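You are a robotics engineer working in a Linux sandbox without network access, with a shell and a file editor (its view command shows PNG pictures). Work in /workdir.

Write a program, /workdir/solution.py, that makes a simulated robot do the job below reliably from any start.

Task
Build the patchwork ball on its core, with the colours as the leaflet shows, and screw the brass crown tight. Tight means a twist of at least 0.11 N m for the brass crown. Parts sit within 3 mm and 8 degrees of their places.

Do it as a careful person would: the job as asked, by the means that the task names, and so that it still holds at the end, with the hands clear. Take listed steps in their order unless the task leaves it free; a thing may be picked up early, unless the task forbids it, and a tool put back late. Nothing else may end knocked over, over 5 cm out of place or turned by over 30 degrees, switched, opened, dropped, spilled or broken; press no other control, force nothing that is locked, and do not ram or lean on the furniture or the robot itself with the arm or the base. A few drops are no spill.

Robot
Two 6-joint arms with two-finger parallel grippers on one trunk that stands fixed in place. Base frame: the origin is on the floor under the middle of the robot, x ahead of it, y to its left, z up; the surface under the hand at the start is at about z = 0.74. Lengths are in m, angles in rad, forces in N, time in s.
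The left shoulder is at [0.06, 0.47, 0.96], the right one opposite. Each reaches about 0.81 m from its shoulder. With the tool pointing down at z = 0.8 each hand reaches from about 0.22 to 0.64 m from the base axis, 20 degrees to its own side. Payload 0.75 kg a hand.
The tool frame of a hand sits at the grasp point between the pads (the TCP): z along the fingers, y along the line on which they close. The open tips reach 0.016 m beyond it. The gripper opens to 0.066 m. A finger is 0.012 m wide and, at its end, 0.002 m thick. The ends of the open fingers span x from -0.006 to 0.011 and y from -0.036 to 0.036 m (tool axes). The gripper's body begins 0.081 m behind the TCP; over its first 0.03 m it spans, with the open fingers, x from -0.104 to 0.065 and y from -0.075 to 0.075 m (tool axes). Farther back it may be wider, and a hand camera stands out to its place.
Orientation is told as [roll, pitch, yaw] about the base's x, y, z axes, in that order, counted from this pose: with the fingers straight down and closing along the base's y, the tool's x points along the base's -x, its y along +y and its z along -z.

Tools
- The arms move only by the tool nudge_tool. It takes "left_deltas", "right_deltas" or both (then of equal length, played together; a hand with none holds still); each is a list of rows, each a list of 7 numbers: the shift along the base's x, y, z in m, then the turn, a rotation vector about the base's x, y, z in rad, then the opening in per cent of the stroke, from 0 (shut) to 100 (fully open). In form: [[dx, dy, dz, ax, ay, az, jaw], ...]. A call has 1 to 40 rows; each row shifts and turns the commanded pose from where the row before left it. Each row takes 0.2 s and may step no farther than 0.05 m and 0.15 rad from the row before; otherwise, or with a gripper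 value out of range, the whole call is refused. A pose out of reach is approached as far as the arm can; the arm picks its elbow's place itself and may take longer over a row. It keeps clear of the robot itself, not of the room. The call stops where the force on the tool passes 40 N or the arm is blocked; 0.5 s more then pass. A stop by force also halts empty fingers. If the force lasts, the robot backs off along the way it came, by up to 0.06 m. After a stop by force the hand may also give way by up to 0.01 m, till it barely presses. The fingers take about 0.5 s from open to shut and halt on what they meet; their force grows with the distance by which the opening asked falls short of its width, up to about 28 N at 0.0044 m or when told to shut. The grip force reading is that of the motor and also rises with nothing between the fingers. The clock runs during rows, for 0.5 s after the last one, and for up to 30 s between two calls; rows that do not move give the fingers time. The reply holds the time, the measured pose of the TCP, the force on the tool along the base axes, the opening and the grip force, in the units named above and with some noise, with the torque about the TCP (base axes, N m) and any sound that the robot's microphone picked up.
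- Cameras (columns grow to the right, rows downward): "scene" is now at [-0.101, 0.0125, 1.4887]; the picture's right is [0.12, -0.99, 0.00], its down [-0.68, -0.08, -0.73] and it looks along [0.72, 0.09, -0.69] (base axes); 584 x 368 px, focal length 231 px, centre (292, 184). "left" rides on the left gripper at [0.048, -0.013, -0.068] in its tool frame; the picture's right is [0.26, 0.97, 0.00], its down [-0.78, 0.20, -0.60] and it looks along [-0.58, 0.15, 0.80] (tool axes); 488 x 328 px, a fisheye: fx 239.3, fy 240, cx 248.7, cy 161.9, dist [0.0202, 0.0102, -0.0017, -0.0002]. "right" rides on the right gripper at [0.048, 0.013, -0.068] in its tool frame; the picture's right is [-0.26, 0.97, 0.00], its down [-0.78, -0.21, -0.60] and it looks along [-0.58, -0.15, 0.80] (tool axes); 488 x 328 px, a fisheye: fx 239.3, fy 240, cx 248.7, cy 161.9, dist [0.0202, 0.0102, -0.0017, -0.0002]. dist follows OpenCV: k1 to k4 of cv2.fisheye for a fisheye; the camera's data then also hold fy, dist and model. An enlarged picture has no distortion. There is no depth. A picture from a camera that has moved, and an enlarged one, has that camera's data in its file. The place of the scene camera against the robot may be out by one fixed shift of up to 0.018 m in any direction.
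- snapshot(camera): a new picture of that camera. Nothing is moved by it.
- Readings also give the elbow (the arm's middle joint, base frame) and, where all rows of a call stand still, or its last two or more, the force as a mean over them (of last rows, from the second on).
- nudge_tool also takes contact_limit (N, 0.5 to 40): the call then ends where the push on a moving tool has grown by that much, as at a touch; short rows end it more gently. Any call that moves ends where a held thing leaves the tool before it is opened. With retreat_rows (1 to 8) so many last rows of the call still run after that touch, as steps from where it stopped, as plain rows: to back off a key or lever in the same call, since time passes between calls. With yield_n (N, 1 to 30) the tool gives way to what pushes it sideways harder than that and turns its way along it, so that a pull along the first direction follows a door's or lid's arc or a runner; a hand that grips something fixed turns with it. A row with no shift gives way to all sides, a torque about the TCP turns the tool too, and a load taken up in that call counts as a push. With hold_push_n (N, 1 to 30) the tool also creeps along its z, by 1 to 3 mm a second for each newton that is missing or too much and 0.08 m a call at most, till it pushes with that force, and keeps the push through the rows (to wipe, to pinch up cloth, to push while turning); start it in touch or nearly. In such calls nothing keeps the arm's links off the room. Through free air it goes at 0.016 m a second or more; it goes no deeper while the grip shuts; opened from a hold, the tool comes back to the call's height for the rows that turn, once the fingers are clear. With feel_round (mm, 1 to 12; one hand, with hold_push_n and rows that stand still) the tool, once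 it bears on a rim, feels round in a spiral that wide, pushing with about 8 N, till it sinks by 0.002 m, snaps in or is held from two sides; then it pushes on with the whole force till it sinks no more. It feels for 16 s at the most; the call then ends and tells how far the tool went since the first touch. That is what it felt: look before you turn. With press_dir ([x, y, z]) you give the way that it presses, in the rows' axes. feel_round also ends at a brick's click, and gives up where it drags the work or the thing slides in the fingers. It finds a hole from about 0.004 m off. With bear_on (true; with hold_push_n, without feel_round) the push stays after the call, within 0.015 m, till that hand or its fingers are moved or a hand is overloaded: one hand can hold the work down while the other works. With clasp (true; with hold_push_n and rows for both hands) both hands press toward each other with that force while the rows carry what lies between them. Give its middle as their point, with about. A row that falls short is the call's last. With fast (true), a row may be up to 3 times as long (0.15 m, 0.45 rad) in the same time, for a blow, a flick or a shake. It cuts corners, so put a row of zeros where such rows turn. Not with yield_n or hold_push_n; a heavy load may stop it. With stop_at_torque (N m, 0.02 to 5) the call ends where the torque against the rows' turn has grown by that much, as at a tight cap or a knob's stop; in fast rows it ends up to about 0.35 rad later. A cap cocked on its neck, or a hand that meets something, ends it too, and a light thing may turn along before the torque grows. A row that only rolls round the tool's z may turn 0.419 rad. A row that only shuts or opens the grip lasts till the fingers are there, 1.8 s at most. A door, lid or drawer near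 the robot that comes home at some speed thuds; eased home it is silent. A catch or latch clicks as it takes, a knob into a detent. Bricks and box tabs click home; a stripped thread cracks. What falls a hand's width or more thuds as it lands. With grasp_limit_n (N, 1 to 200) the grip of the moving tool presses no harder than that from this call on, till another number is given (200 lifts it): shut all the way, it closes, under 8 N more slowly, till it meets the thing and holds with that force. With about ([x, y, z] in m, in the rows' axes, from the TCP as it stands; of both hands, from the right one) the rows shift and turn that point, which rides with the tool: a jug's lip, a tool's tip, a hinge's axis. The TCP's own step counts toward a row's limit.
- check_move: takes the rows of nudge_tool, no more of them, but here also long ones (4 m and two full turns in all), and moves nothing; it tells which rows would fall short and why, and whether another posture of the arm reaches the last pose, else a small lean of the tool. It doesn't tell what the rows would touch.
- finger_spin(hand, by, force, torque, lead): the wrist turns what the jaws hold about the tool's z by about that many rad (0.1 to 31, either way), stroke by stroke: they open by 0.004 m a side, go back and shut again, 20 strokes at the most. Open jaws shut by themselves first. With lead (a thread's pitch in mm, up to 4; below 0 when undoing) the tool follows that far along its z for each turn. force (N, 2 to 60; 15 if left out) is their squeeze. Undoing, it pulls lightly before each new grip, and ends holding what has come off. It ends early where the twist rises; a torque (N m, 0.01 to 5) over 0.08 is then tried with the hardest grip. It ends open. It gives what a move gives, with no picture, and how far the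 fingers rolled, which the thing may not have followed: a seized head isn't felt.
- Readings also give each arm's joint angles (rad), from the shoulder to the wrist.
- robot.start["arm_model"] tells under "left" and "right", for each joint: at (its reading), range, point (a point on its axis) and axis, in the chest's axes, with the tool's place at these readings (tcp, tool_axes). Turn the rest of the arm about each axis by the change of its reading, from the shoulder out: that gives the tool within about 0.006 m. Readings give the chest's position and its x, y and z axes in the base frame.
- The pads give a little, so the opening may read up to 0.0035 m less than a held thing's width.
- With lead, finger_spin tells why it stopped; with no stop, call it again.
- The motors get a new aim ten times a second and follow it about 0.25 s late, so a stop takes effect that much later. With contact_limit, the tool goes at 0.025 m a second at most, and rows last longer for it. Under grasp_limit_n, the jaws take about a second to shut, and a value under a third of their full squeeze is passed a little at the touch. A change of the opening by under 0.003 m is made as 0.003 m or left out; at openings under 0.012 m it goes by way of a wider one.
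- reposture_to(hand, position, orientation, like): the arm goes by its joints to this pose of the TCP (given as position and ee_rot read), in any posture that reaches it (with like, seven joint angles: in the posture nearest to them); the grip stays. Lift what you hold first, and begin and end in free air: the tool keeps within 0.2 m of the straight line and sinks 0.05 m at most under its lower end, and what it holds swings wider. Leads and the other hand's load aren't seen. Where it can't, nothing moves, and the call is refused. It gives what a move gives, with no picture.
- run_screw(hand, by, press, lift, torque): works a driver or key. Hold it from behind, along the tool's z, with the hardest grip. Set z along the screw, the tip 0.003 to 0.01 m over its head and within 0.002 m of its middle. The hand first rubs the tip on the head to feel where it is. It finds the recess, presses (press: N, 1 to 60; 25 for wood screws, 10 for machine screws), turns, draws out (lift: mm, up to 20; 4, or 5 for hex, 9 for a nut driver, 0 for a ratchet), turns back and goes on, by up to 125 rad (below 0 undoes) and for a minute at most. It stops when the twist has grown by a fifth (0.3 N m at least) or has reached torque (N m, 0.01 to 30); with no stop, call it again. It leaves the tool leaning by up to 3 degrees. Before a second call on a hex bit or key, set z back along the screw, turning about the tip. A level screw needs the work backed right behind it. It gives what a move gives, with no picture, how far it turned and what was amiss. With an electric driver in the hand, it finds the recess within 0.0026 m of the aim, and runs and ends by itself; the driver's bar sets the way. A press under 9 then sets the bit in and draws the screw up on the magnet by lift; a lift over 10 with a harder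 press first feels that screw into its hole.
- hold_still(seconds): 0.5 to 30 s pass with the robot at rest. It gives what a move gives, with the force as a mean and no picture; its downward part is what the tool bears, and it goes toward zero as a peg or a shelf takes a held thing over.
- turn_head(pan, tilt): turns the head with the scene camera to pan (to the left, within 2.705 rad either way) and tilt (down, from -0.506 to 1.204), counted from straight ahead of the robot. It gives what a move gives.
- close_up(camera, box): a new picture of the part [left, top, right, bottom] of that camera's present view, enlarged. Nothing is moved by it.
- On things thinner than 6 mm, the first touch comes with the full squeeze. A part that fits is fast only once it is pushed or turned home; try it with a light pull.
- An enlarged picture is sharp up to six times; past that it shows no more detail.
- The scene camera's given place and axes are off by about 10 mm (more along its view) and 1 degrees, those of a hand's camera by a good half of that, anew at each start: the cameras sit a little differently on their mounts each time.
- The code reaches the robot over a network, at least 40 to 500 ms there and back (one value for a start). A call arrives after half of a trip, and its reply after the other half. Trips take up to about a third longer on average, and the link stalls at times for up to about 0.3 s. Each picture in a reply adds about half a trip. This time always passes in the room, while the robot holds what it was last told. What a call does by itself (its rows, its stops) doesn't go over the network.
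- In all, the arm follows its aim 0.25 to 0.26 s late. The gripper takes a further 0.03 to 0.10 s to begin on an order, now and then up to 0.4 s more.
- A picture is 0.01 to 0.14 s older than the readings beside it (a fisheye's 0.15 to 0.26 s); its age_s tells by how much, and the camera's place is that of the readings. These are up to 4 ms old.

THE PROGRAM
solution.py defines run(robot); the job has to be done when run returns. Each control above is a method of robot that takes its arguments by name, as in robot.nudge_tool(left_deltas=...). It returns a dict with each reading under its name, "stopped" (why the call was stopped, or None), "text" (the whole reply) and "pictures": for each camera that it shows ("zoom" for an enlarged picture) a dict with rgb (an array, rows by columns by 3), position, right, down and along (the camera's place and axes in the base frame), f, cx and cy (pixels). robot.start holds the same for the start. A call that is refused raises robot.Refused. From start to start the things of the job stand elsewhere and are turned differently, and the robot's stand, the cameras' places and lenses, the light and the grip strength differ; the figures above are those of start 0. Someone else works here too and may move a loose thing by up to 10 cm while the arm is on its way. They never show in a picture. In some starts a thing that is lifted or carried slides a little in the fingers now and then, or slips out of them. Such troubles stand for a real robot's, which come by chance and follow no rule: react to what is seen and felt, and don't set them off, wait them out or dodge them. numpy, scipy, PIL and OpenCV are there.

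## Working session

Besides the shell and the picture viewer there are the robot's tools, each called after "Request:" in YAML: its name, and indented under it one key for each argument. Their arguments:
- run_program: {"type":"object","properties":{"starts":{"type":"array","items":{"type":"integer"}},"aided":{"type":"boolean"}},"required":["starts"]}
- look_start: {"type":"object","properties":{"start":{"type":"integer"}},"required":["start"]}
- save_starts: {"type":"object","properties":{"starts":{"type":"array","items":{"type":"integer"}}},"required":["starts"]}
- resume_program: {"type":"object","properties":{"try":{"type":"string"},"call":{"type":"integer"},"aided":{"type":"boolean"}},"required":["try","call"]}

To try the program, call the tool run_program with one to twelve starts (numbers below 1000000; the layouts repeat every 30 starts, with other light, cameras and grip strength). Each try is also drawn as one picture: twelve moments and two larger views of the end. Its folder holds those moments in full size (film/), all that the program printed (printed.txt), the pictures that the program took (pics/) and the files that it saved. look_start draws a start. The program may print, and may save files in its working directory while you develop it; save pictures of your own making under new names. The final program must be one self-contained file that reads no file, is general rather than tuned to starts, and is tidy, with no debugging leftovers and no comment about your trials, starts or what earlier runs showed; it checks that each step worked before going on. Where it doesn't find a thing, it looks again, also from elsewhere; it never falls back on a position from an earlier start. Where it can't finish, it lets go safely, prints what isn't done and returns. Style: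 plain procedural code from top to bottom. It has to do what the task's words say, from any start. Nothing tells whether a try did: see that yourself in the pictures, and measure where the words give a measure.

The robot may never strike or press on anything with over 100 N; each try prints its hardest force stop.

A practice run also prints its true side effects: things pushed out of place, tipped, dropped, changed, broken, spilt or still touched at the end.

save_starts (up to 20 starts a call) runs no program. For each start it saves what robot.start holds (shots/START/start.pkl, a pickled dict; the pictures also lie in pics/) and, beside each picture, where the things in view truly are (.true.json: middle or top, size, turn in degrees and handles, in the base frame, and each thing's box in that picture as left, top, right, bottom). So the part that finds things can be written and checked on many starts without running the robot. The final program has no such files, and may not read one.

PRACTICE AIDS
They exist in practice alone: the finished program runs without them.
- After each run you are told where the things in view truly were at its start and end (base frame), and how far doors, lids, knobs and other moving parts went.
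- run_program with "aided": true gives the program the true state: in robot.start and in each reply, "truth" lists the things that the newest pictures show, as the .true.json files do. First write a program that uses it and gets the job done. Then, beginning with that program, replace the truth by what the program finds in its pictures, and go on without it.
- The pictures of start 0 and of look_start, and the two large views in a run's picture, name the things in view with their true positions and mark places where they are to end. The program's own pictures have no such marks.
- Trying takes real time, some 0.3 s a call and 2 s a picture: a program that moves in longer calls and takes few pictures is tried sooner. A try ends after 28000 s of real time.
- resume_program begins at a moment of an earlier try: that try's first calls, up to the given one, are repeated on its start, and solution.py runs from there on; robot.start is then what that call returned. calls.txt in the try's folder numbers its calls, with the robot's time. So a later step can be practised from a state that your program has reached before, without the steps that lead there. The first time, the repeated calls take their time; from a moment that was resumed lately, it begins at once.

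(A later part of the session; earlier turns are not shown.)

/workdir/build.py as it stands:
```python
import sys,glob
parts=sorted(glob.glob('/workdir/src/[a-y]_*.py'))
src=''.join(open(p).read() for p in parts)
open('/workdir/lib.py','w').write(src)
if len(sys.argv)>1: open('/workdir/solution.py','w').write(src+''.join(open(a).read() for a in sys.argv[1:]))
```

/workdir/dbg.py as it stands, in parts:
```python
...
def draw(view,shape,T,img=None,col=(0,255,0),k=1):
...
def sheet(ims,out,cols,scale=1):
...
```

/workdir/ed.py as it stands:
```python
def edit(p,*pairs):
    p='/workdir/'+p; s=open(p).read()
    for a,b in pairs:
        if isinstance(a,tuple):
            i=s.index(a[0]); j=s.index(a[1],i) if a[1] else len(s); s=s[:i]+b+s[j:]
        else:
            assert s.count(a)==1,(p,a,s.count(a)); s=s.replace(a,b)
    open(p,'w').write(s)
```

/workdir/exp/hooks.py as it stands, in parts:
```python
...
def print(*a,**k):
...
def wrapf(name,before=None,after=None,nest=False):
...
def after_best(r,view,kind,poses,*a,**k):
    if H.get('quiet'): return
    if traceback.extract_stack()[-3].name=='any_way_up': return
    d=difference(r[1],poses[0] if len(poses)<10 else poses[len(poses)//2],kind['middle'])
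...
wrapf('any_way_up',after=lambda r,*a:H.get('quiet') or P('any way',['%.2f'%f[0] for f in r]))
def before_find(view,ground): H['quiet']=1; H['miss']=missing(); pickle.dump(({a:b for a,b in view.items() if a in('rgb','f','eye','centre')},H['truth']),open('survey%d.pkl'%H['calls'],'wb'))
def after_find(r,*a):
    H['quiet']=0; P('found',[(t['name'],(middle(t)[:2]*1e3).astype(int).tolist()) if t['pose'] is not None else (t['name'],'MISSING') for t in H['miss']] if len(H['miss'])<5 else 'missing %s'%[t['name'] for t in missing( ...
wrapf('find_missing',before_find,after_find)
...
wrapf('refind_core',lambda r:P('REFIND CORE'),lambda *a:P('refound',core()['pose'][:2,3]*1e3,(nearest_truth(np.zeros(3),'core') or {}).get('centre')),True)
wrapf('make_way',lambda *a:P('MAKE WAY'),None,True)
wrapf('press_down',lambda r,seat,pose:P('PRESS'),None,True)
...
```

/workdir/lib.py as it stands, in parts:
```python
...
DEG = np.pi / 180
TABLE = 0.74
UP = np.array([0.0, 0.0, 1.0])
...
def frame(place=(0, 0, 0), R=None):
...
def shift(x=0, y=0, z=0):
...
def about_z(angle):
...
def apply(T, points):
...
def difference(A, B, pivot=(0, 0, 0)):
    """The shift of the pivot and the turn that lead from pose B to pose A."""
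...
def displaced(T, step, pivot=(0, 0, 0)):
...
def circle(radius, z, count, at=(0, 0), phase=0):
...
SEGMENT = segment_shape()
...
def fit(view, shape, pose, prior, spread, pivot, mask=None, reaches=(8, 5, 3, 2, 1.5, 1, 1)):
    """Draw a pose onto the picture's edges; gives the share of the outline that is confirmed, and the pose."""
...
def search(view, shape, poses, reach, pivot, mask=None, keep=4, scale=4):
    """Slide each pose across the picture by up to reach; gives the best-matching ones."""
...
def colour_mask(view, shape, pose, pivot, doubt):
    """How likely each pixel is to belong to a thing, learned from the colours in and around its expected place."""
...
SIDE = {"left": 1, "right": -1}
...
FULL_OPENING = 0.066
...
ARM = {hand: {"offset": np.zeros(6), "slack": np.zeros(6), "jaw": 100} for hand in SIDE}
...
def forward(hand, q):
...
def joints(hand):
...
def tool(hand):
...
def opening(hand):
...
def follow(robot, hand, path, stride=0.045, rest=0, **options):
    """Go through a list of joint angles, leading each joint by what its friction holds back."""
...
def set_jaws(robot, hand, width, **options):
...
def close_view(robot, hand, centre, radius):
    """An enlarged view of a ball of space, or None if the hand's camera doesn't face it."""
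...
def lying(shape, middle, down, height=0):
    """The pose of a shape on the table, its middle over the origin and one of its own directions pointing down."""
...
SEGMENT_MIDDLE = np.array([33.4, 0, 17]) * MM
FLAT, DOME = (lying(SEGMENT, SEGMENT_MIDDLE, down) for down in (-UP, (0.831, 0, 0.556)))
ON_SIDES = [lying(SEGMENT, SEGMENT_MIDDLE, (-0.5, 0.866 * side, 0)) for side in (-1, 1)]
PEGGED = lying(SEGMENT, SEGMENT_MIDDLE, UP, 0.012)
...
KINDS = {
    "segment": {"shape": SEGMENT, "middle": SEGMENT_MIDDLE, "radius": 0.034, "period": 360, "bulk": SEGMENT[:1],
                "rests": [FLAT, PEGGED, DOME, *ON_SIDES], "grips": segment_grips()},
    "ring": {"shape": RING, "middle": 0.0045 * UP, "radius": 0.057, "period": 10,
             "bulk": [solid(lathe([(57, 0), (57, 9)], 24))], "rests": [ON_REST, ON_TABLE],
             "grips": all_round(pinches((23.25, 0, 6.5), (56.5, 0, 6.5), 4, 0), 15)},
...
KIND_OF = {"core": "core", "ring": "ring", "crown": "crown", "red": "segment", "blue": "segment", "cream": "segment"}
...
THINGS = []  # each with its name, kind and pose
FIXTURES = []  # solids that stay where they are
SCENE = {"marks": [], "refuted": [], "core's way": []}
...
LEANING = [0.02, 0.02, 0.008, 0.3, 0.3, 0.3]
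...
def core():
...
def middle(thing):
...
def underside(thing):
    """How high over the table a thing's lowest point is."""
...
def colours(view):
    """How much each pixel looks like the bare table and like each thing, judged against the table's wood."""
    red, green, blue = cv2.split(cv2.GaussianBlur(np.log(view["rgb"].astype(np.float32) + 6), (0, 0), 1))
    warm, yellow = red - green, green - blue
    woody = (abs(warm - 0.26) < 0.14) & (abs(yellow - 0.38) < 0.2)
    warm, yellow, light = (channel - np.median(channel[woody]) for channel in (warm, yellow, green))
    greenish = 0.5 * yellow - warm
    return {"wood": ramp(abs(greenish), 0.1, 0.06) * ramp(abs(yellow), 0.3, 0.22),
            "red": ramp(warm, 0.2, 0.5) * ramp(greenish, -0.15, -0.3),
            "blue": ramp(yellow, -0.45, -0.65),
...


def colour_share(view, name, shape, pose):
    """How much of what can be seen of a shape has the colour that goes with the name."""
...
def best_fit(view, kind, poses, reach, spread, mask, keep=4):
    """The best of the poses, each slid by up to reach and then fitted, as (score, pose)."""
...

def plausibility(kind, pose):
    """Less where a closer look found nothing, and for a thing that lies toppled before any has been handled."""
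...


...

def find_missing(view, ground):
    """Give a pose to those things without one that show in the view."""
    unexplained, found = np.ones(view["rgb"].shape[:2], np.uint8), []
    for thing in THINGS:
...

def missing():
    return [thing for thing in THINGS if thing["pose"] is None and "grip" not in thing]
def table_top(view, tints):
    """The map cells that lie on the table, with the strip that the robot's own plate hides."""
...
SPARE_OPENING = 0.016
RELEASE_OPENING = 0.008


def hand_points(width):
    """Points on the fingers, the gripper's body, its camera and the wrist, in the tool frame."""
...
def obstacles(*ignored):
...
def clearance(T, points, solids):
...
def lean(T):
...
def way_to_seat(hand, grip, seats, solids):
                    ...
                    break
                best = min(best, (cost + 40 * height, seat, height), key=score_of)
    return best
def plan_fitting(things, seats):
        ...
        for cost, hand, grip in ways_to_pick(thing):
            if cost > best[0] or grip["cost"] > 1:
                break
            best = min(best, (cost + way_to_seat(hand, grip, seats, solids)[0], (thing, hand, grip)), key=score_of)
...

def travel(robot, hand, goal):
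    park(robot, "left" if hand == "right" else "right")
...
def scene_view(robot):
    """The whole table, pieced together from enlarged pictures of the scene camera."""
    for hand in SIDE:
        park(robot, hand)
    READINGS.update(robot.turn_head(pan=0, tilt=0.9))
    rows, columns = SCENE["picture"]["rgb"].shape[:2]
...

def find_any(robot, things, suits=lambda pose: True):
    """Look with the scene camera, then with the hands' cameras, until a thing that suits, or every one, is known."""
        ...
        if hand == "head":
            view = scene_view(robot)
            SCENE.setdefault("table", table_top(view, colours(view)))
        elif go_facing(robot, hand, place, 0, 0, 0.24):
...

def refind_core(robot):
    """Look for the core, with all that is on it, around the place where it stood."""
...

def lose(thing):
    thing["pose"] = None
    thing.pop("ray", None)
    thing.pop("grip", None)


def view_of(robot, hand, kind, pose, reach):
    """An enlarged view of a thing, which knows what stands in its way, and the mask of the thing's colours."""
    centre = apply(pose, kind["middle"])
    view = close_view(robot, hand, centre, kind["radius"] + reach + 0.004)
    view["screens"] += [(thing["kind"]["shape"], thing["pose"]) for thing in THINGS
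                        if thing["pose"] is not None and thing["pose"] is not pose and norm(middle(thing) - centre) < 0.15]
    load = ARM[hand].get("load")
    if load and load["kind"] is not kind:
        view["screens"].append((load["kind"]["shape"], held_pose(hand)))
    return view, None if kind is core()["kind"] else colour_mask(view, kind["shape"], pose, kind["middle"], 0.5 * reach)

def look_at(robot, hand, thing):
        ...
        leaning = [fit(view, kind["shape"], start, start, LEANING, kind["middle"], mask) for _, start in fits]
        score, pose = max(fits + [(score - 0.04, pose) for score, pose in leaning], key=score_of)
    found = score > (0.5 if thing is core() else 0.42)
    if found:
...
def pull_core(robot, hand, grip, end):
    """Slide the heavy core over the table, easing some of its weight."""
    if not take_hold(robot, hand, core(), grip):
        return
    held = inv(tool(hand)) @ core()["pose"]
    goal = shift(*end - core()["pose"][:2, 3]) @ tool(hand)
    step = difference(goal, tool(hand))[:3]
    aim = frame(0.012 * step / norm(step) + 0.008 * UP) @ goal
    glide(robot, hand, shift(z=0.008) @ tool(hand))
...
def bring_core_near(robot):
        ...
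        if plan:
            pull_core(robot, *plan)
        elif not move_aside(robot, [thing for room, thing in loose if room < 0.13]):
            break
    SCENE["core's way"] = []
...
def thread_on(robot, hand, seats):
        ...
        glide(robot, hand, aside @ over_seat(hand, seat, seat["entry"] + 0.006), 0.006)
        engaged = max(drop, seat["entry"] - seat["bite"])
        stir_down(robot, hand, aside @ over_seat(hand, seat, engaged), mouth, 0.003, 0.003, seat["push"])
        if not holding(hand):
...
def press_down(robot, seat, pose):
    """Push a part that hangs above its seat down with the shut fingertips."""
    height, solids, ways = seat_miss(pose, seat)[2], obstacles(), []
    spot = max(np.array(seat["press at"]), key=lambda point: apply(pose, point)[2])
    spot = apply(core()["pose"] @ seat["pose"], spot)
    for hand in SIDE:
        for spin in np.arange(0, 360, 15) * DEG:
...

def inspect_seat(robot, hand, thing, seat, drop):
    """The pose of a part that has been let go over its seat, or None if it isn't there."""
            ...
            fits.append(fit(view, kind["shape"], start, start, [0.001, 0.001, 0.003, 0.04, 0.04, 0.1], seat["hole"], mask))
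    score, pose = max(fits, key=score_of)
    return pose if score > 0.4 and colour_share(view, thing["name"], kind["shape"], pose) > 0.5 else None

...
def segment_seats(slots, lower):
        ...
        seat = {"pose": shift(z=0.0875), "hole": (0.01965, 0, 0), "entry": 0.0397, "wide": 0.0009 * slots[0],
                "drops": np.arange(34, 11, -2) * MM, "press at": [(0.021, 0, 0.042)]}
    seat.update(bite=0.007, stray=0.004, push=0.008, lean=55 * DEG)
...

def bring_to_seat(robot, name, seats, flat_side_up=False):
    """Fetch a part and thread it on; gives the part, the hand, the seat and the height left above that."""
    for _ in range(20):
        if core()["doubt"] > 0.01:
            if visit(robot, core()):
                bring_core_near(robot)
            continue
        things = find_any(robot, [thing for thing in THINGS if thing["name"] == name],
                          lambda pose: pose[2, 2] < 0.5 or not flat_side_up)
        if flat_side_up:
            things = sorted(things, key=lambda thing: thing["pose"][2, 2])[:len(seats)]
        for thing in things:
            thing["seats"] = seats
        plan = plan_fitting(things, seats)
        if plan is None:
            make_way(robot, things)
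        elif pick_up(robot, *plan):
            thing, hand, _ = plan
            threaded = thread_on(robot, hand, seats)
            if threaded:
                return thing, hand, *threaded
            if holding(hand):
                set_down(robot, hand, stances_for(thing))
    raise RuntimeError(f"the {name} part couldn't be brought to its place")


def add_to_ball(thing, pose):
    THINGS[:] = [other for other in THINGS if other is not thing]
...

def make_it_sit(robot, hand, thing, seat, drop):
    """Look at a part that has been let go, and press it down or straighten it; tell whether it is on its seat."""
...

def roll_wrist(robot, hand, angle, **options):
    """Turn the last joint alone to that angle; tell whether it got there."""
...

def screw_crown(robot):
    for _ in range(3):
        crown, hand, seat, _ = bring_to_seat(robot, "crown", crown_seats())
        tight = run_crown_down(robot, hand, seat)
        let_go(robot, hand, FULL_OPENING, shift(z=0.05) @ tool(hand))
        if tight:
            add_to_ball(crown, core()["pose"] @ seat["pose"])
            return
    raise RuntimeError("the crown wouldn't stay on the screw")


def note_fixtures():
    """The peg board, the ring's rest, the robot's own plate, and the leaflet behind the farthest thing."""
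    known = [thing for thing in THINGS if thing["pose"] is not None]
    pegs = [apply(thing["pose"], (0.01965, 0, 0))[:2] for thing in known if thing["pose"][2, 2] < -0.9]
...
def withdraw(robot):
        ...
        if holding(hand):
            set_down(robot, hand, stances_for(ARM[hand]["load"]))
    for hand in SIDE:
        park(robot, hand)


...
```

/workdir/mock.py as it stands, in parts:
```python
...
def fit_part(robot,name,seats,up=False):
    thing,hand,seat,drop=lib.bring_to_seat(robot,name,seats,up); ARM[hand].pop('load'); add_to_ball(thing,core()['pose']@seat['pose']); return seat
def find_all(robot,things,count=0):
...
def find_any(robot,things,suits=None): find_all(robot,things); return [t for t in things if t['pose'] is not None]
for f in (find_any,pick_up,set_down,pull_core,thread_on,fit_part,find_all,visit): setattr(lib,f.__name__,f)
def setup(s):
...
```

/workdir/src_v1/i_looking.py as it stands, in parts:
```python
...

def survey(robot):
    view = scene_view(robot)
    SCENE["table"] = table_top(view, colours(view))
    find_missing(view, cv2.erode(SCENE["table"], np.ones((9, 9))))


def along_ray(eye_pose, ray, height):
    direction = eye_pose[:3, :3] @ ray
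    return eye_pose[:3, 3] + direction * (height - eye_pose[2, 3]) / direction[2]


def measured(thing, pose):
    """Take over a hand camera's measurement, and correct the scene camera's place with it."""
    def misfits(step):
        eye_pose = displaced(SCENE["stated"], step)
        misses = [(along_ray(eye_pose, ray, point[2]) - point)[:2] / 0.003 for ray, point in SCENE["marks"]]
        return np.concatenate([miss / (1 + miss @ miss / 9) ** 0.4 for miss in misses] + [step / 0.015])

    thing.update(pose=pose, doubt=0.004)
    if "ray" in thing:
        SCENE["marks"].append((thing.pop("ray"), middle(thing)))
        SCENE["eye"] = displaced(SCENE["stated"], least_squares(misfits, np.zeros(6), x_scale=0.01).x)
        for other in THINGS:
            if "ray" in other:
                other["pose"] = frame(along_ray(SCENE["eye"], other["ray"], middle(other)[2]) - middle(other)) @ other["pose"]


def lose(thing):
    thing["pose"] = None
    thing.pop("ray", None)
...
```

View /workdir/pics/a.png

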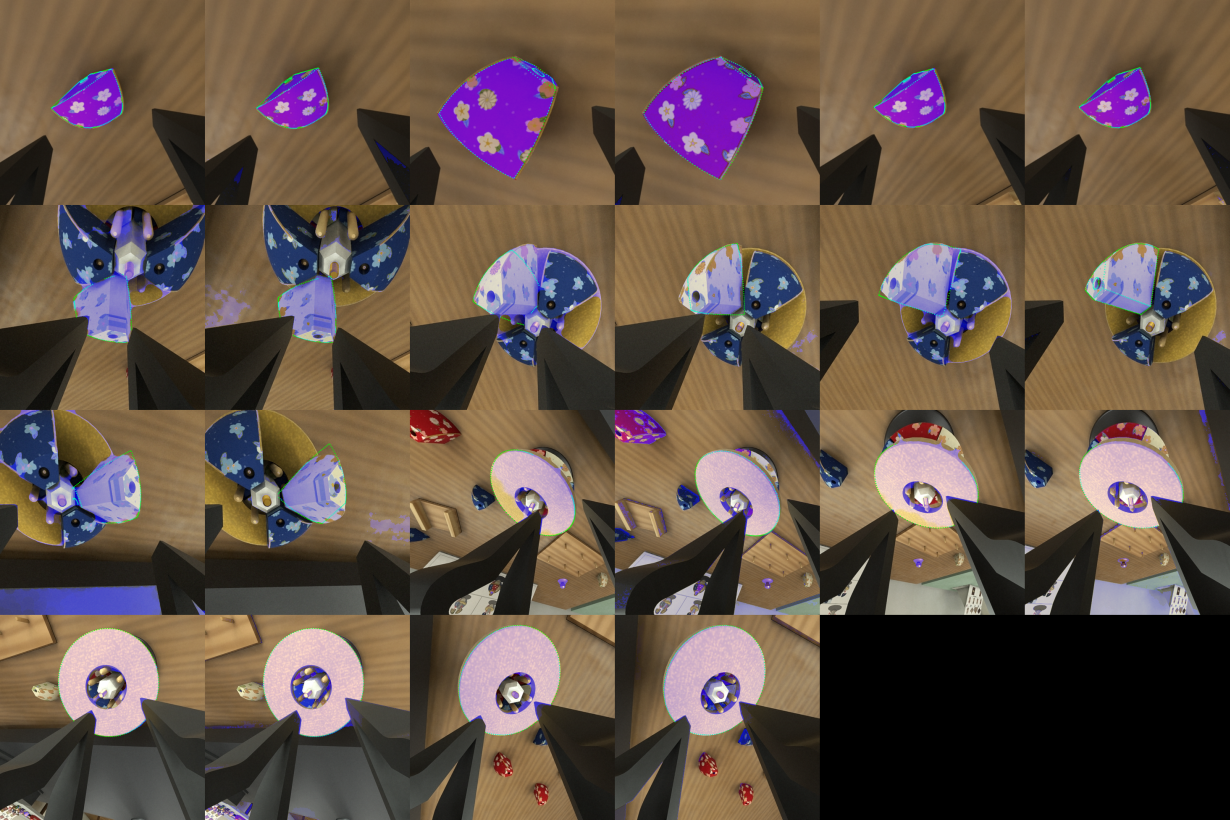

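```bash
cd /workdir; export OMP_NUM_THREADS=1; cat > t9.py <<'EOF'
from mock import *
rng=np.random.default_rng(0)
INNER=lying(SEGMENT,SEGMENT_MIDDLE,(-1,0,0))
def ball():
    setup(8); red=next(t for t in THINGS if t['name']=='red'); THINGS[:]=[core(),red]; core()['pose']=shift(.29,0,TABLE)@about_z(.3); seg={'name':'red','kind':KINDS['segment']}
    for lower,slots in((1,range(6)),(0,(0,1,3,4))):
        for s in segment_seats(list(slots),lower): add_to_ball(seg,core()['pose']@s['pose'])
        if lower: add_to_ball({'kind':KINDS['ring']},core()['pose']@ring_seats()[0]['pose'])
    return red
if __name__=='__main__':
  red=ball(); t0=time.time()
  for r in (.078,.09,.105):
    out=[]
    for az in (0,60,90,120,150,180):
        s=''
        for rest in (FLAT,DOME,ON_SIDES[0],INNER):
            red.update(pose=shift(.29+r*np.cos(az*DEG),-r*np.sin(az*DEG))@about_z(rng.uniform(0,6.3))@rest,doubt=.004)
            w=next(ways_to_pick(red),None)
            s+='-' if w is None else str(int(lean(red['pose']@w[2]['pose'])/DEG//10))
        out.append('%d:%s'%(az,s))
    print(r,*out,'%.0fs'%(time.time()-t0),flush=True)
EOF
python3 t9.py; cat > t10.py <<'EOF'
from show import *
ims=[]
for run,idx,name,seats in(('059_start83',[101,102,103,104],'cream',segment_seats((1,4),0)),('059_start87',[78,79,80,81],'ring',ring_seats()),('059_start83',[87,93,113],'blue',segment_seats((1,4),0))):
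    for i in idx:
        t,v,k=load(run,i); kind=KINDS[KIND_OF[name]]; seat=seats[0]
        top=shift(z=seat['entry']-.007)@k['guess']
        mask=colour_mask(v,kind['shape'],top,kind['middle'],.008)
        poses=[displaced(top,np.r_[0,0,0,tilt*DEG*axis],seat['hole']) for tilt in (12,24,36) for axis in circle(1,0,12)]
        starts=search(v,kind['shape'],poses,.003,kind['middle'],mask,8)
        s,T=max((fit(v,kind['shape'],p,top,[.001,.001,.003,.3,.3,.15],seat['hole'],mask) for p in starts),key=score_of)
        print(run,i,'%.2f'%s,difference(T,k['guess'],seat['hole'])*[1e3,1e3,1e3,57,57,57],'tilt %.0f'%(np.arccos(T[2,2])/DEG),'share %.2f'%colour_share(v,name,kind['shape'],T))
        ims.append(draw(v,kind['shape'],T))
sheet(ims,'pics/a.png',4,.5)
EOF
python3 t10.py
```

```text
0.078 0:1--3 60:2323 90:2332 120:---- 150:---- 180:---- 32s
0.09 0:1223 60:2211 90:2211 120:3--3 150:---- 180:---- 58s
0.105 0:1243 60:1213 90:2323 120:32-3 150:---- 180:---- 77s
059_start83 101 0.62 [-1.82 -0.31 35.51 18.86 14.93  9.96] tilt 24 share 0.69
059_start83 102 0.55 [-1.01 -1.41 34.47 18.12 13.58  9.72] tilt 23 share 0.81
059_start83 103 0.60 [-1.91 -1.37 36.33 31.42 20.47  4.97] tilt 38 share 0.79
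059_start83 104 0.60 [-1.36 -1.06 37.57 31.53 20.55  5.26] tilt 38 share 0.74
059_start87 78 0.65 [ 1.15 -0.38 38.95  9.71 21.1  -0.23] tilt 23 share 0.86
059_start87 79 0.60 [ 0.08  0.46 39.69  8.39 21.11 -0.48] tilt 23 share 0.94
059_start87 80 0.74 [-1.28 -0.38 38.66  8.73 19.03  0.3 ] tilt 21 share 0.99
059_start87 81 0.70 [-0.66 -0.57 37.89  9.38 19.26 -1.08] tilt 22 share 1.00
059_start83 87 0.32 [-0.09 -0.17 30.69 15.09  2.7  -0.43] tilt 15 share 0.21
059_start83 93 0.27 [ 0.33 -0.1  31.61 27.69  6.97 -1.84] tilt 29 share 0.02
059_start83 113 0.34 [  0.27   1.56  29.14 -12.08  -1.18  -4.99] tilt 12 share 0.00
```

View /workdir/pics/a.png

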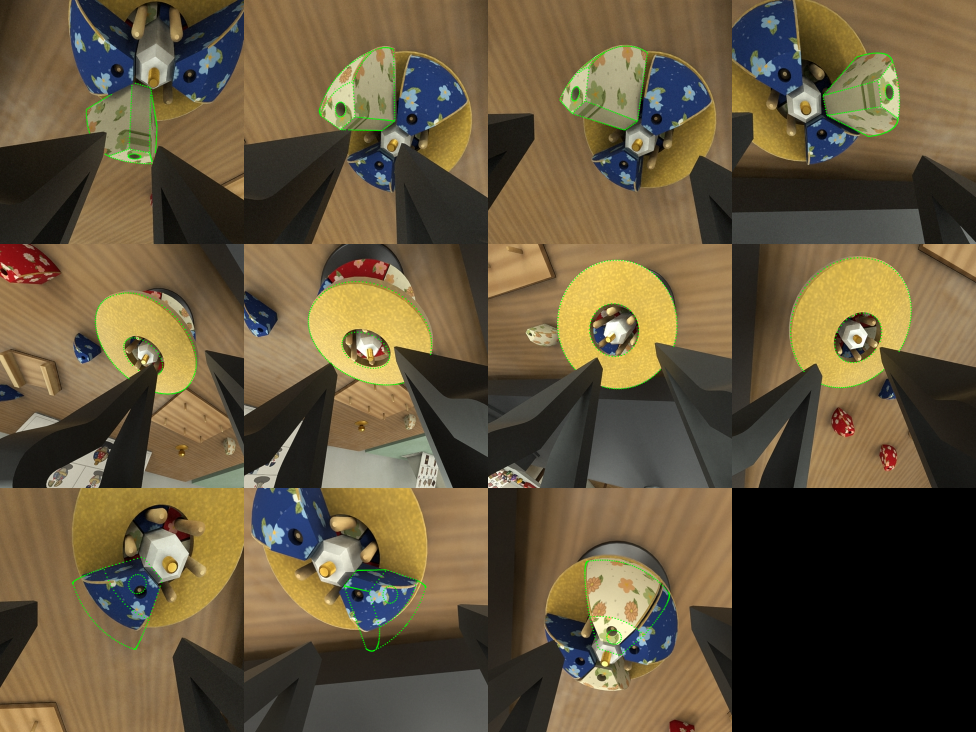

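```bash
cd /workdir; export OMP_NUM_THREADS=1; cat > t11.py <<'EOF'
from mock import *; import pickle,glob,collections
rng=np.random.default_rng(0); st=collections.defaultdict(list); C={}
real=lib.colours
lib.colours=lambda v:C['t']
for d in sorted(glob.glob('runs/055_*')+glob.glob('runs/059_*')):
    f=sorted(glob.glob(d+'/survey*.pkl'),key=lambda p:int(p.split('survey')[1][:-4]))[0]
    v,tr=pickle.load(open(f,'rb')); v['screens']=[]; C['t']=real(v)
    THINGS.clear(); FIXTURES.clear(); SCENE['refuted']=[]
    st1=pickle.load(open(d+'/state1.pkl','rb')); v['eye']=st1[5]['eye']
    P=[pose_of(t) for t in tr if pose_of(t)]
    for n,T in P:
        if n=='core': continue
        k=KINDS[KIND_OF[n]]
        st[n].append(max(colour_share(v,'wood',k['shape'],shift(*rng.normal(0,.003,2))@T) for _ in range(2)))
        for _ in range(2):
            E=shift(*rng.normal(0,.08,2))@T; c=apply(E,k['middle'])
            if all(norm((c-apply(Q,KINDS[KIND_OF[m]]['middle']))[:2])>.09 for m,Q in P) and .25<c[0]<.7 and abs(c[1])<.4: st['empty'].append(colour_share(v,'wood',k['shape'],E))
for n in st: print(n,len(st[n]),np.percentile(st[n],[0,5,20,50,80,95,100]))
EOF
python3 t11.py
```

```text
red 88 [0.   0.   0.03 0.1  0.52 0.79 1.  ]
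blue 88 [0.   0.   0.   0.08 0.35 0.84 1.  ]
empty 78 [0.79 1.   1.   1.   1.   1.   1.  ]
cream 88 [0.18 0.29 0.4  0.68 0.86 0.96 1.  ]
ring 22 [0.   0.   0.   0.   0.   0.01 0.67]
crown 22 [0.   0.   0.01 0.12 0.26 0.31 0.89]
```

```bash
cd /workdir; export OMP_NUM_THREADS=1; cat > t11.py <<'EOF'
from mock import *; import pickle,glob,collections
rng=np.random.default_rng(0); st=collections.defaultdict(list); C={}
real=lib.colours
lib.colours=lambda v:C['t']
for d in sorted(glob.glob('runs/055_*')+glob.glob('runs/059_*')):
    f=sorted(glob.glob(d+'/survey*.pkl'),key=lambda p:int(p.split('survey')[1][:-4]))[0]
    v,tr=pickle.load(open(f,'rb')); v['screens']=[]; C['t']=real(v)
    st1=pickle.load(open(d+'/state1.pkl','rb')); v['eye']=st1[5]['eye']
    P=[pose_of(t) for t in tr if pose_of(t)]
    for t in st1[3][1:]:
        n,T=t['name'],t['pose']; k=KINDS[KIND_OF[n]]
        if T is None or min(norm(apply(T,k['middle'])-apply(Q,k['middle'])) for m,Q in P if m==n)>.025: continue
        f=lambda T:(colour_share(v,'wood',k['shape'],T),colour_share(v,n,k['shape'],T))
        st[n].append(f(shift(*rng.normal(0,.002,2))@T))
        for _ in range(2):
            E=shift(*rng.normal(0,.08,2))@T; c=apply(E,k['middle'])
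            if all(norm((c-apply(Q,KINDS[KIND_OF[m]]['middle']))[:2])>.09 for m,Q in P) and .25<c[0]<.7 and abs(c[1])<.4: st['empty '+n].append(f(E))
for n in sorted(st): a=np.array(st[n]); print(n,len(a),np.percentile(a[:,0],[0,5,50,95,100]),np.percentile(a[:,1],[0,5,50,95,100]),'gone',((a[:,0]>.9)&(a[:,1]<.1)).sum())
EOF
python3 t11.py
```

```text
blue 75 [0.   0.   0.   0.12 0.51] [0.23 0.44 0.82 0.93 0.98] gone 0
cream 75 [0.14 0.23 0.52 0.83 0.86] [0.11 0.28 0.74 0.91 0.98] gone 0
crown 18 [0.   0.   0.   0.01 0.01] [0.79 0.87 0.94 0.98 0.99] gone 0
empty blue 17 [1. 1. 1. 1. 1.] [0. 0. 0. 0. 0.] gone 17
empty cream 27 [0.99 1.   1.   1.   1.  ] [0.03 0.08 0.6  1.   1.  ] gone 3
empty crown 6 [0.87 0.88 1.   1.   1.  ] [0. 0. 0. 0. 0.] gone 5
empty red 14 [0.99 1.   1.   1.   1.  ] [0. 0. 0. 0. 0.] gone 14
empty ring 4 [0.86 0.86 0.9  0.99 1.  ] [0.   0.   0.   0.1  0.11] gone 2
red 74 [0.   0.   0.01 0.11 0.39] [0.26 0.52 0.83 0.93 0.95] gone 0
ring 17 [0. 0. 0. 0. 0.] [0.98 0.99 1.   1.   1.  ] gone 0
```

```bash
cd /workdir; cp -r src src_v2; cat > /tmp/e.py <<'EOF'
from ed import edit
edit('src/f_kinds.py',
('''FLAT, DOME = (lying(SEGMENT, SEGMENT_MIDDLE, down) for down in (-UP, (0.831, 0, 0.556)))
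ON_SIDES = [lying(SEGMENT, SEGMENT_MIDDLE, (-0.5, 0.866 * side, 0)) for side in (-1, 1)]''',
'''FLAT, DOME = (lying(SEGMENT, SEGMENT_MIDDLE, down) for down in (-UP, (0.831, 0, 0.556)))
ON_SIDES = [lying(SEGMENT, SEGMENT_MIDDLE, down) for down in ((-0.5, -0.866, 0), (-0.5, 0.866, 0), (-1, 0, 0))]'''))
edit('src/g_finding.py',
('''    """How much each pixel looks like the bare table and like each thing, judged against the table's wood."""
    red,''','''    """How much each pixel looks like the bare table and like each thing, judged against the table's wood."""
    if "tints" not in view:
        view["tints"] = tints_of(view)
    return view["tints"]


def tints_of(view):
    red,'''),
('''def plausibility(''','''def any_way_round(view, kind, centre, mask):
    """The best fit of a thing that leans on something in an unknown way, as (score, pose)."""
    poses = [frame(centre, R) @ frame(-kind["middle"]) for R in Rotation.random(900, 0).as_matrix()]
    return best_fit(view, kind, poses, 0.02, LEANING, mask, 8)


def plausibility('''),
('''def missing():''','''def lose(thing):
    thing.update(pose=None, strayed=True)
    thing.pop("ray", None)
    thing.pop("grip", None)


def forget_moved(view):
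    """Lose the things in whose places the bare table shows; tell whether there were any."""
    gone = [thing for thing in THINGS[1:] if thing["pose"] is not None and underside(thing) < 0.007
            and colour_share(view, "wood", thing["kind"]["shape"], thing["pose"]) > 0.95]
    for thing in gone:
        lose(thing)
    return bool(gone)


def missing():'''))
edit('src/h_planning.py',
('''grip["cost"] > 1:
                break''','''grip["cost"] > FIRM:
                break'''),
('''RELEASE_OPENING = 0.008
''','''RELEASE_OPENING = 0.008
FIRM = 0.7  # the highest cost of a grip by which a part is threaded on
'''),
('''                best = min(best, (cost + 40 * height, seat, height), key=score_of)''','''                drop = min(height, seat["entry"] - seat["bite"])
                best = min(best, (cost + 40 * height, seat, drop), key=score_of)'''))
edit('src/i_looking.py',
('''    """The whole table, pieced together from enlarged pictures of the scene camera."""
    for hand in SIDE:
        park(robot, hand)
''','''    """The whole table, pieced together from enlarged pictures of the scene camera."""
'''),
(('''def find_any(''','''def refind_core('''),'''def survey(robot):
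    """Take the hands out of the way and look the table over for things that have moved or are missing."""
    park_both(robot)
    view = scene_view(robot)
    SCENE.setdefault("table", table_top(view, colours(view)))
    forget_moved(view)
    find_missing(view)


def find_any(robot, things, suits=lambda pose: True):
    """Look with the scene camera, then with the hands' cameras, until a thing that suits, or every one, is known."""
    def known():
        return [thing for thing in things if thing["pose"] is not None]

    places = [(hand, np.array([x, y * SIDE[hand], TABLE])) for hand in SIDE
              for x, y in ((0.3, 0.12), (0.6, 0.12), (0.6, 0.42), (0.35, 0.5))]
    for hand, place in [("head", None), *places, ("head", None)]:
        if len(known()) == len(things) or any(suits(thing["pose"]) for thing in known()):
            break
        if hand == "head":
            survey(robot)
        elif go_facing(robot, hand, place, 0, 0, 0.24):
            find_missing(close_view(robot, hand, place, 0.2))
    if not known():
        raise RuntimeError(f"the {things[0]['name']} part can't be found")
    return known()


'''),
('''def travel(''','''def park_both(robot):
    for hand in SIDE:
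        park(robot, hand)


def travel('''),
('''    view = scene_view(robot)
    part, _ =''','''    park_both(robot)
    view = scene_view(robot)
    part, _ ='''),
(('''def lose(thing):''','''def view_of('''),''),
('''        score, pose = max(fits + [(score - 0.04, pose) for score, pose in leaning], key=score_of)
''','''        if kind is KINDS["segment"] and max(map(score_of, fits + leaning)) < 0.5:
            leaning.append(any_way_round(view, kind, middle(thing), mask))
        score, pose = max(fits + [(score - 0.04, pose) for score, pose in leaning], key=score_of)
'''))
edit('src/g_finding.py',
('''def find_missing(view, ground):
    """Give a pose to those things without one that show in the view."""
''','''def find_missing(view):
    """Give a pose to those things without one that show in the view."""
    ground = cv2.erode(SCENE["table"], np.ones((9, 9)))
'''))
edit('src/j_handling.py',
('''    if not take_hold(robot, hand, core(), grip):
        return
''','''    if not take_hold(robot, hand, core(), grip):
        return
    if forget_moved(scene_view(robot)):
        let_go(robot, hand, FULL_OPENING, standoff(hand, tool(hand)))
        return
'''),
('''            pull_core(robot, *plan)
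''','''            pull_core(robot, *plan)
            survey(robot)
'''),
('''        engaged = max(drop, seat["entry"] - seat["bite"])
        stir_down(robot, hand, aside @ over_seat(hand, seat, engaged), mouth, 0.003, 0.003, seat["push"])''',
'''        stir_down(robot, hand, aside @ over_seat(hand, seat, seat["entry"] - seat["bite"]), mouth, 0.003, 0.003, seat["push"])'''),
('''    height, solids, ways = seat_miss(pose, seat)[2], obstacles(), []
    spot = max(np.array(seat["press at"]), key=lambda point: apply(pose, point)[2])
    spot = apply(core()["pose"] @ seat["pose"], spot)
''','''    highest = max(np.array(seat["press at"]), key=lambda point: apply(pose, point)[2])
    spot = apply(core()["pose"] @ seat["pose"], highest)
    height, solids, ways = apply(pose, highest)[2] - spot[2], obstacles(), []
'''),
('''    score, pose = max(fits, key=score_of)
    return pose if''','''    if drop > seat["entry"] - 0.015:
        fits += hooked_fits(view, kind, seat)
    score, pose = max(fits, key=score_of)
    return pose if'''),
('''def inspect_seat(''','''def hooked_fits(view, kind, seat):
    """Fits of a part that hangs aslant on the tip of its dowel."""
    top = shift(z=seat["entry"] - 0.007) @ core()["pose"] @ seat["pose"]
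    mask = colour_mask(view, kind["shape"], top, kind["middle"], 0.008)
    poses = [displaced(top, np.r_[0, 0, 0, axis], seat["hole"]) for tilt in (12, 24, 36) for axis in circle(tilt * DEG, 0, 12)]
    return [fit(view, kind["shape"], start, top, [0.001, 0.001, 0.003, 0.3, 0.3, 0.15], seat["hole"], mask)
            for start in search(view, kind["shape"], poses, 0.003, kind["middle"], mask, 8)]


def inspect_seat('''))
edit('src/k_job.py',
('''np.arange(34, 11, -2)''','''np.arange(35, 11, -2)'''),
(('''def bring_to_seat(''','''def add_to_ball('''),'''def bring_to_seat(robot, name, seats, flat_side_up=False):
    """Try to fetch a part and thread it on; gives the part, the hand, the seat and the height left, or None."""
    if core()["doubt"] > 0.01:
        if visit(robot, core()):
            bring_core_near(robot)
        return None
    things = find_any(robot, [thing for thing in THINGS if thing["name"] == name],
                      lambda pose: pose[2, 2] < 0.5 or not flat_side_up)
    if flat_side_up:
        things = sorted(things, key=lambda thing: thing["pose"][2, 2])[:len(seats)]
    things = [thing for thing in things if underside(thing) > 0.05] or things
    for thing in things:
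        thing["seats"] = seats
    plan = plan_fitting(things, seats)
    if plan is None:
        make_way(robot, things)
    elif pick_up(robot, *plan):
        thing, hand, _ = plan
        threaded = thread_on(robot, hand, seats)
        if threaded:
            return thing, hand, *threaded
        if holding(hand):
            set_down(robot, hand, stances_for(thing))
    return None


'''),
(('''def make_it_sit(''','''def roll_wrist('''),'''def face_seat(robot, hand, thing, seat, spin):
    go_facing(robot, hand, apply(core()["pose"] @ seat["pose"], thing["kind"]["middle"]), spin, 0, 0.1)


def make_it_sit(robot, hand, thing, seat, drop):
    """Look at a part that has been let go, and press it down or straighten it; tell whether it is on its seat.

    One that stays hanging is left to be picked up again."""
    lookout, spins, presses, pushes = tool(hand), [0, 120, -120], 0, 0
    while True:
        pose = inspect_seat(robot, hand, thing, seat, drop)
        if pose is None:
            if not spins:
                return False
            face_seat(robot, hand, thing, seat, spins.pop(0))
            lookout = tool(hand)
            continue
        miss = seat_miss(pose, seat)
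        if miss[2] > 0.009:
            if presses == 3 or (thing["name"] != "ring" and norm(miss[3:5]) > 12 * DEG):
                thing.update(pose=pose, doubt=0.004)
                return False
            press_down(robot, seat, pose)
            travel(robot, hand, lookout)
            presses += 1
        elif abs(miss[5]) > 3.8 * DEG and pushes < 3 and (pusher := straighten(robot, thing, seat, miss[5])):
            hand, lookout, drop, pushes = pusher, tool(pusher), 0, pushes + 1
        else:
            add_to_ball(thing, displaced(core()["pose"] @ seat["pose"], miss * [0, 0, 0, 0, 0, 1], seat["hole"]))
            return True


def release(robot, thing, hand, seat, drop):
    """Let a threaded part go; gives its seat if it comes to sit there."""
    widths = opening(hand) + np.array([2.5, 1.75, 1]) * RELEASE_OPENING
    width = next((width for width in widths if clearance(tool(hand), hand_points(width), obstacles()) > 0), widths[-1])
    let_go(robot, hand, width, shift(z=max(0.045, 0.065 - drop)) @ tool(hand))
    lose(thing)
    return seat if make_it_sit(robot, hand, thing, seat, drop) else None


def trace_strays(robot, name, seats):
    """Look on the table for parts that went astray, then on the open seats; gives the seat on which one sits."""
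    strays = [thing for thing in THINGS[1:] if thing.pop("strayed", False) and thing["pose"] is None]
    if strays:
        survey(robot)
    hand = "left" if middle(core())[1] > 0 else "right"
    for thing, seat in product(strays, seats[:2]):
        if thing["name"] == name and thing["pose"] is None:
            face_seat(robot, hand, thing, seat, 60)
            if make_it_sit(robot, hand, thing, seat, seat["entry"]):
                return seat
    return None


def fit_part(robot, name, seats, flat_side_up=False):
    """Put one part on one of the seats; gives that seat."""
    for _ in range(25):
        threaded = bring_to_seat(robot, name, seats, flat_side_up)
        seat = (threaded and release(robot, *threaded)) or trace_strays(robot, name, seats)
        if seat:
            return seat
    raise RuntimeError(f"the {name} part couldn't be brought to its place")


'''),
(('''def screw_crown(''','''def note_fixtures('''),'''def screw_crown(robot):
    for _ in range(20):
        threaded = bring_to_seat(robot, "crown", crown_seats())
        if threaded:
            crown, hand, seat, _ = threaded
            tight = run_crown_down(robot, hand, seat)
            let_go(robot, hand, FULL_OPENING, shift(z=0.05) @ tool(hand))
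            if tight:
                add_to_ball(crown, core()["pose"] @ seat["pose"])
                return
    raise RuntimeError("the crown couldn't be brought onto the screw")


'''),
('''            set_down(robot, hand, stances_for(ARM[hand]["load"]))
    for hand in SIDE:
        park(robot, hand)
''','''            set_down(robot, hand, stances_for(ARM[hand]["load"]))
    park_both(robot)
'''))
edit('exp/hooks.py',("def before_find(view,ground):","def before_find(view):"),
("wrapf('make_way',","wrapf('forget_moved',lambda v:H.update(had=[t for t in THINGS if t['pose'] is not None]),lambda r,v:r and P('GONE',[t['name'] for t in H['had'] if t['pose'] is None]))\nwrapf('any_way_round',after=lambda r,*a:P('any round %.2f'%r[0]))\nwrapf('make_way',"),
("    if traceback.extract_stack()[-3].name=='any_way_up': return","    if traceback.extract_stack()[-3].name in('any_way_up','any_way_round'): return"),
("def before_find(view): H['quiet']=1; H['miss']=missing(); pickle","def before_find(view): H['quiet']=1; H['miss']=missing(); H['miss'] and pickle"),
("H['quiet']=0; P('found'","H['quiet']=0; H['miss'] and P('found'"))
EOF
python3 /tmp/e.py && python3 build.py exp/hooks.py exp/x0.py && python3 -c "
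import lib" ; python3 -m pyflakes lib.py 2>&1 | head; sed -n 40,70p mock.py; ls exp | tail -8; cat exp/x50.py
```

```text
python3.13: No module named pyflakes
if __name__=='__main__':
  for s in eval(sys.argv[1]):
    setup(s); t0=time.time()
    try:
        bring_core_near(None); LOG.append('|'); build_layer(None,("red","blue","cream"),True); fit_part(None,'ring',ring_seats()); build_layer(None,("blue","cream","red"),False); fit_part(None,'crown',crown_seats())
    except RuntimeError as e: LOG.append('FAIL '+str(e))
    print(s,'%.0fs'%(time.time()-t0),*LOG,flush=True)
x48.py
x49.py
x49a.py
x5.py
x50.py
x6.py
x7.py
x8.py
def experiment(robot):
    prepare(robot); rng=np.random.default_rng(int(abs(core()['pose'][0,3])*1e5)); seats=crown_seats()
    def truth():
        t=nearest_truth(np.zeros(3),'crown'); return t and (t['centre'],t['tilt'])
    for k in range(4):
        for _ in range(8):
            things=find_any(robot,[t for t in THINGS if t['name']=='crown']); things[0]['seats']=seats
            P('STATE',middle(things[0])*1e3,'tilt %.0f'%(np.arccos(things[0]['pose'][2,2])/DEG),truth())
            plan=plan_fitting(things,seats)
            if plan is None: make_way(robot,things)
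            elif pick_up(robot,*plan): break
        else: P('GAVE UP'); return
        if k==3: break
        thing,h,_=plan; spot=free_spots(h,thing)[0]
        for _ in range(200):
            T=shift(*spot,TABLE+(.16,.10,.13)[k])@about_z(rng.uniform(-3,3))@about_y(rng.uniform(.7,1.1))@about_z(rng.uniform(-3,3))@DOWN
            if strain(h,T)<.3 and clearance(T,hand_points(.066),obstacles())>.01: break
        travel(robot,h,T); set_jaws(robot,h,.066); holding(h); lose(ARM[h].pop('load',thing)); robot.hold_still(seconds=3); P('DROPPED')
    withdraw(robot)
```

```bash
cd /workdir; export OMP_NUM_THREADS=1; python3 - <<'EOF'
from ed import edit
edit('src/k_job.py',('underside(thing) > 0.05]','underside(thing) > 0.03]'))
edit('mock.py',("    thing,hand,seat,drop=lib.bring_to_seat(robot,name,seats,up);","    r=next(filter(None,(lib.bring_to_seat(robot,name,seats,up) for _ in range(12))),None)\n    if not r: raise RuntimeError('no way '+name)\n    thing,hand,seat,drop=r;"),
("for f in (find_any,","def survey(robot): pass\nfor f in (survey,find_any,"))
EOF
cat > exp/x51.py <<'EOF'

# ======== fault injection
FR={'rng':None,'drops':0,'hooks':0}
def frng():
    if FR['rng'] is None: FR['rng']=np.random.default_rng(int(abs(core()['pose'][0,3])*1e6))
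    return FR['rng']
_cc=check_core
def check_core(robot,hand,near):
    rng=frng(); t=ARM[hand]['load']
    if FR['drops']<2 and rng.random()<(.08 if H['stage']<8 else .22):
        FR['drops']+=1; park(robot,"left" if hand=="right" else "right"); path=[joints(hand)]+route(hand,near)
        fine=np.vstack([np.linspace(a,b,int(norm(forward(hand,a)[:3,3]-forward(hand,b)[:3,3])/.02)+2)[1:] for a,b in zip(path,path[1:])])
        k=max(1,int(rng.uniform(.2,.85)*len(fine))); follow(robot,hand,list(fine[:k]))
        P('INJECT DROP at',held_pose(hand)[:3,3]*1e3); w=opening(hand); set_jaws(robot,hand,w+.012); set_jaws(robot,hand,0)
    return _cc(robot,hand,near)
_rel=release
def release(robot,thing,hand,seat,drop):
    rng=frng()
    if 'load' in ARM[hand] and FR['hooks']<2 and rng.random()<(.55 if thing['name']=='ring' else .06 if H['stage']<8 else .2):
        FR['hooks']+=1; S=core()['pose']@seat['pose']; mouth=apply(inv(thing['grip']['pose']),seat['hole'])
        top=over_seat(hand,seat,seat['entry']-.005); glide(robot,hand,top,.008)
        out=S[:3,0] if thing['name']!='ring' else (tool(hand)[:3,3]-S[:3,3])*[1,1,0]*rng.choice([-1,1]); out=out/norm(out)
        for a in (20,14,8,0):
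            goal=displaced(top,np.r_[0,0,0,np.cross(UP,out)*a*DEG],mouth)
            if strain(hand,goal)<np.inf: break
        glide(robot,hand,goal,.004); drop=seat['entry']-.005; P('INJECT HOOK',a)
    return _rel(robot,thing,hand,seat,drop)
EOF
python3 build.py exp/hooks.py exp/x51.py; (timeout 500 python3 mock.py "[0,1,7,19]" > m0.txt 2>&1 &); timeout 500 python3 mock.py "[4,10,23,27]" > m1.txt 2>&1; sleep 5; cat m0.txt m1.txt | cut -c1-260
```

```text
0 14s (bluL0) pullR24>44,0 pullR24>29,0 | redL14/12 redL14/12 bluL14/12 bluL0/48 creL14/12 creL0/48 (rinR14) rinR0/39 bluL0/27 bluR45/25 creR0/27 creR0/27 redR0/33 redR0/33 (croL45) croL0/5
1 11s (croL0) pullL29>68,17 pullL34>59,6 pullL29>44,1 pullL24>29,0 | redL14/12 redL0/48 bluL14/12 bluL14/12 creL14/12 creL14/12 rinR0/39 bluR0/27 bluR30/23 creR0/27 creR25/33 redR0/33 redR0/33 croL0/5
7 15s (redR0) pullR25>36,-2 pullR24>29,0 | redL14/12 redL0/48 bluL14/12 bluL14/12 creL14/12 creL0/48 (rinR30) rinR0/39 bluR0/27 bluR0/27 creR0/27 creR15/29 redR0/33 redR0/33 (croL24) croL0/5
4 11s (croR0) (creR0) pullR30>45,-7 pullR24>32,-1 pullR24>29,0 | redL24/12 redL0/48 bluL14/12 (bluL14) bluL24/60 creL14/12 creL14/12 rinR0/39 bluR0/27 bluR10/27 creR0/27 creR0/27 redR0/33 redR0/33 croR0/5
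10 12s (bluR0) pullR24>29,0 | redL14/12 redL14/12 bluL14/12 bluL24/12 creL14/12 creL0/48 rinR4/39 bluR0/27 (bluR50*) bluR0/27 creR0/27 (creR20) creR0/27 redR0/33 redR0/33 (croR44) croR0/5
23 12s (bluL0) pullL24>36,3 pullL24>29,0 | redL14/12 redL10/20 bluL14/12 bluL14/12 creL14/12 creL0/48 rinR4/39 bluR0/27 bluL0/27 creL45/33 (creR50*) creR0/27 redR0/33 redR0/33 (croL35) croL40/5
27 12s (redR35) (creL50*) (creL5) pullL34>56,2 pullL29>40,2 pullL24>29,0 | redL14/12 redL14/12 bluL14/12 bluL24/12 creL14/12 creL0/48 rinR0/39 bluR0/27 bluR40/23 creL0/27 creL0/25 redR0/33 redR0/33 croL0/5
```

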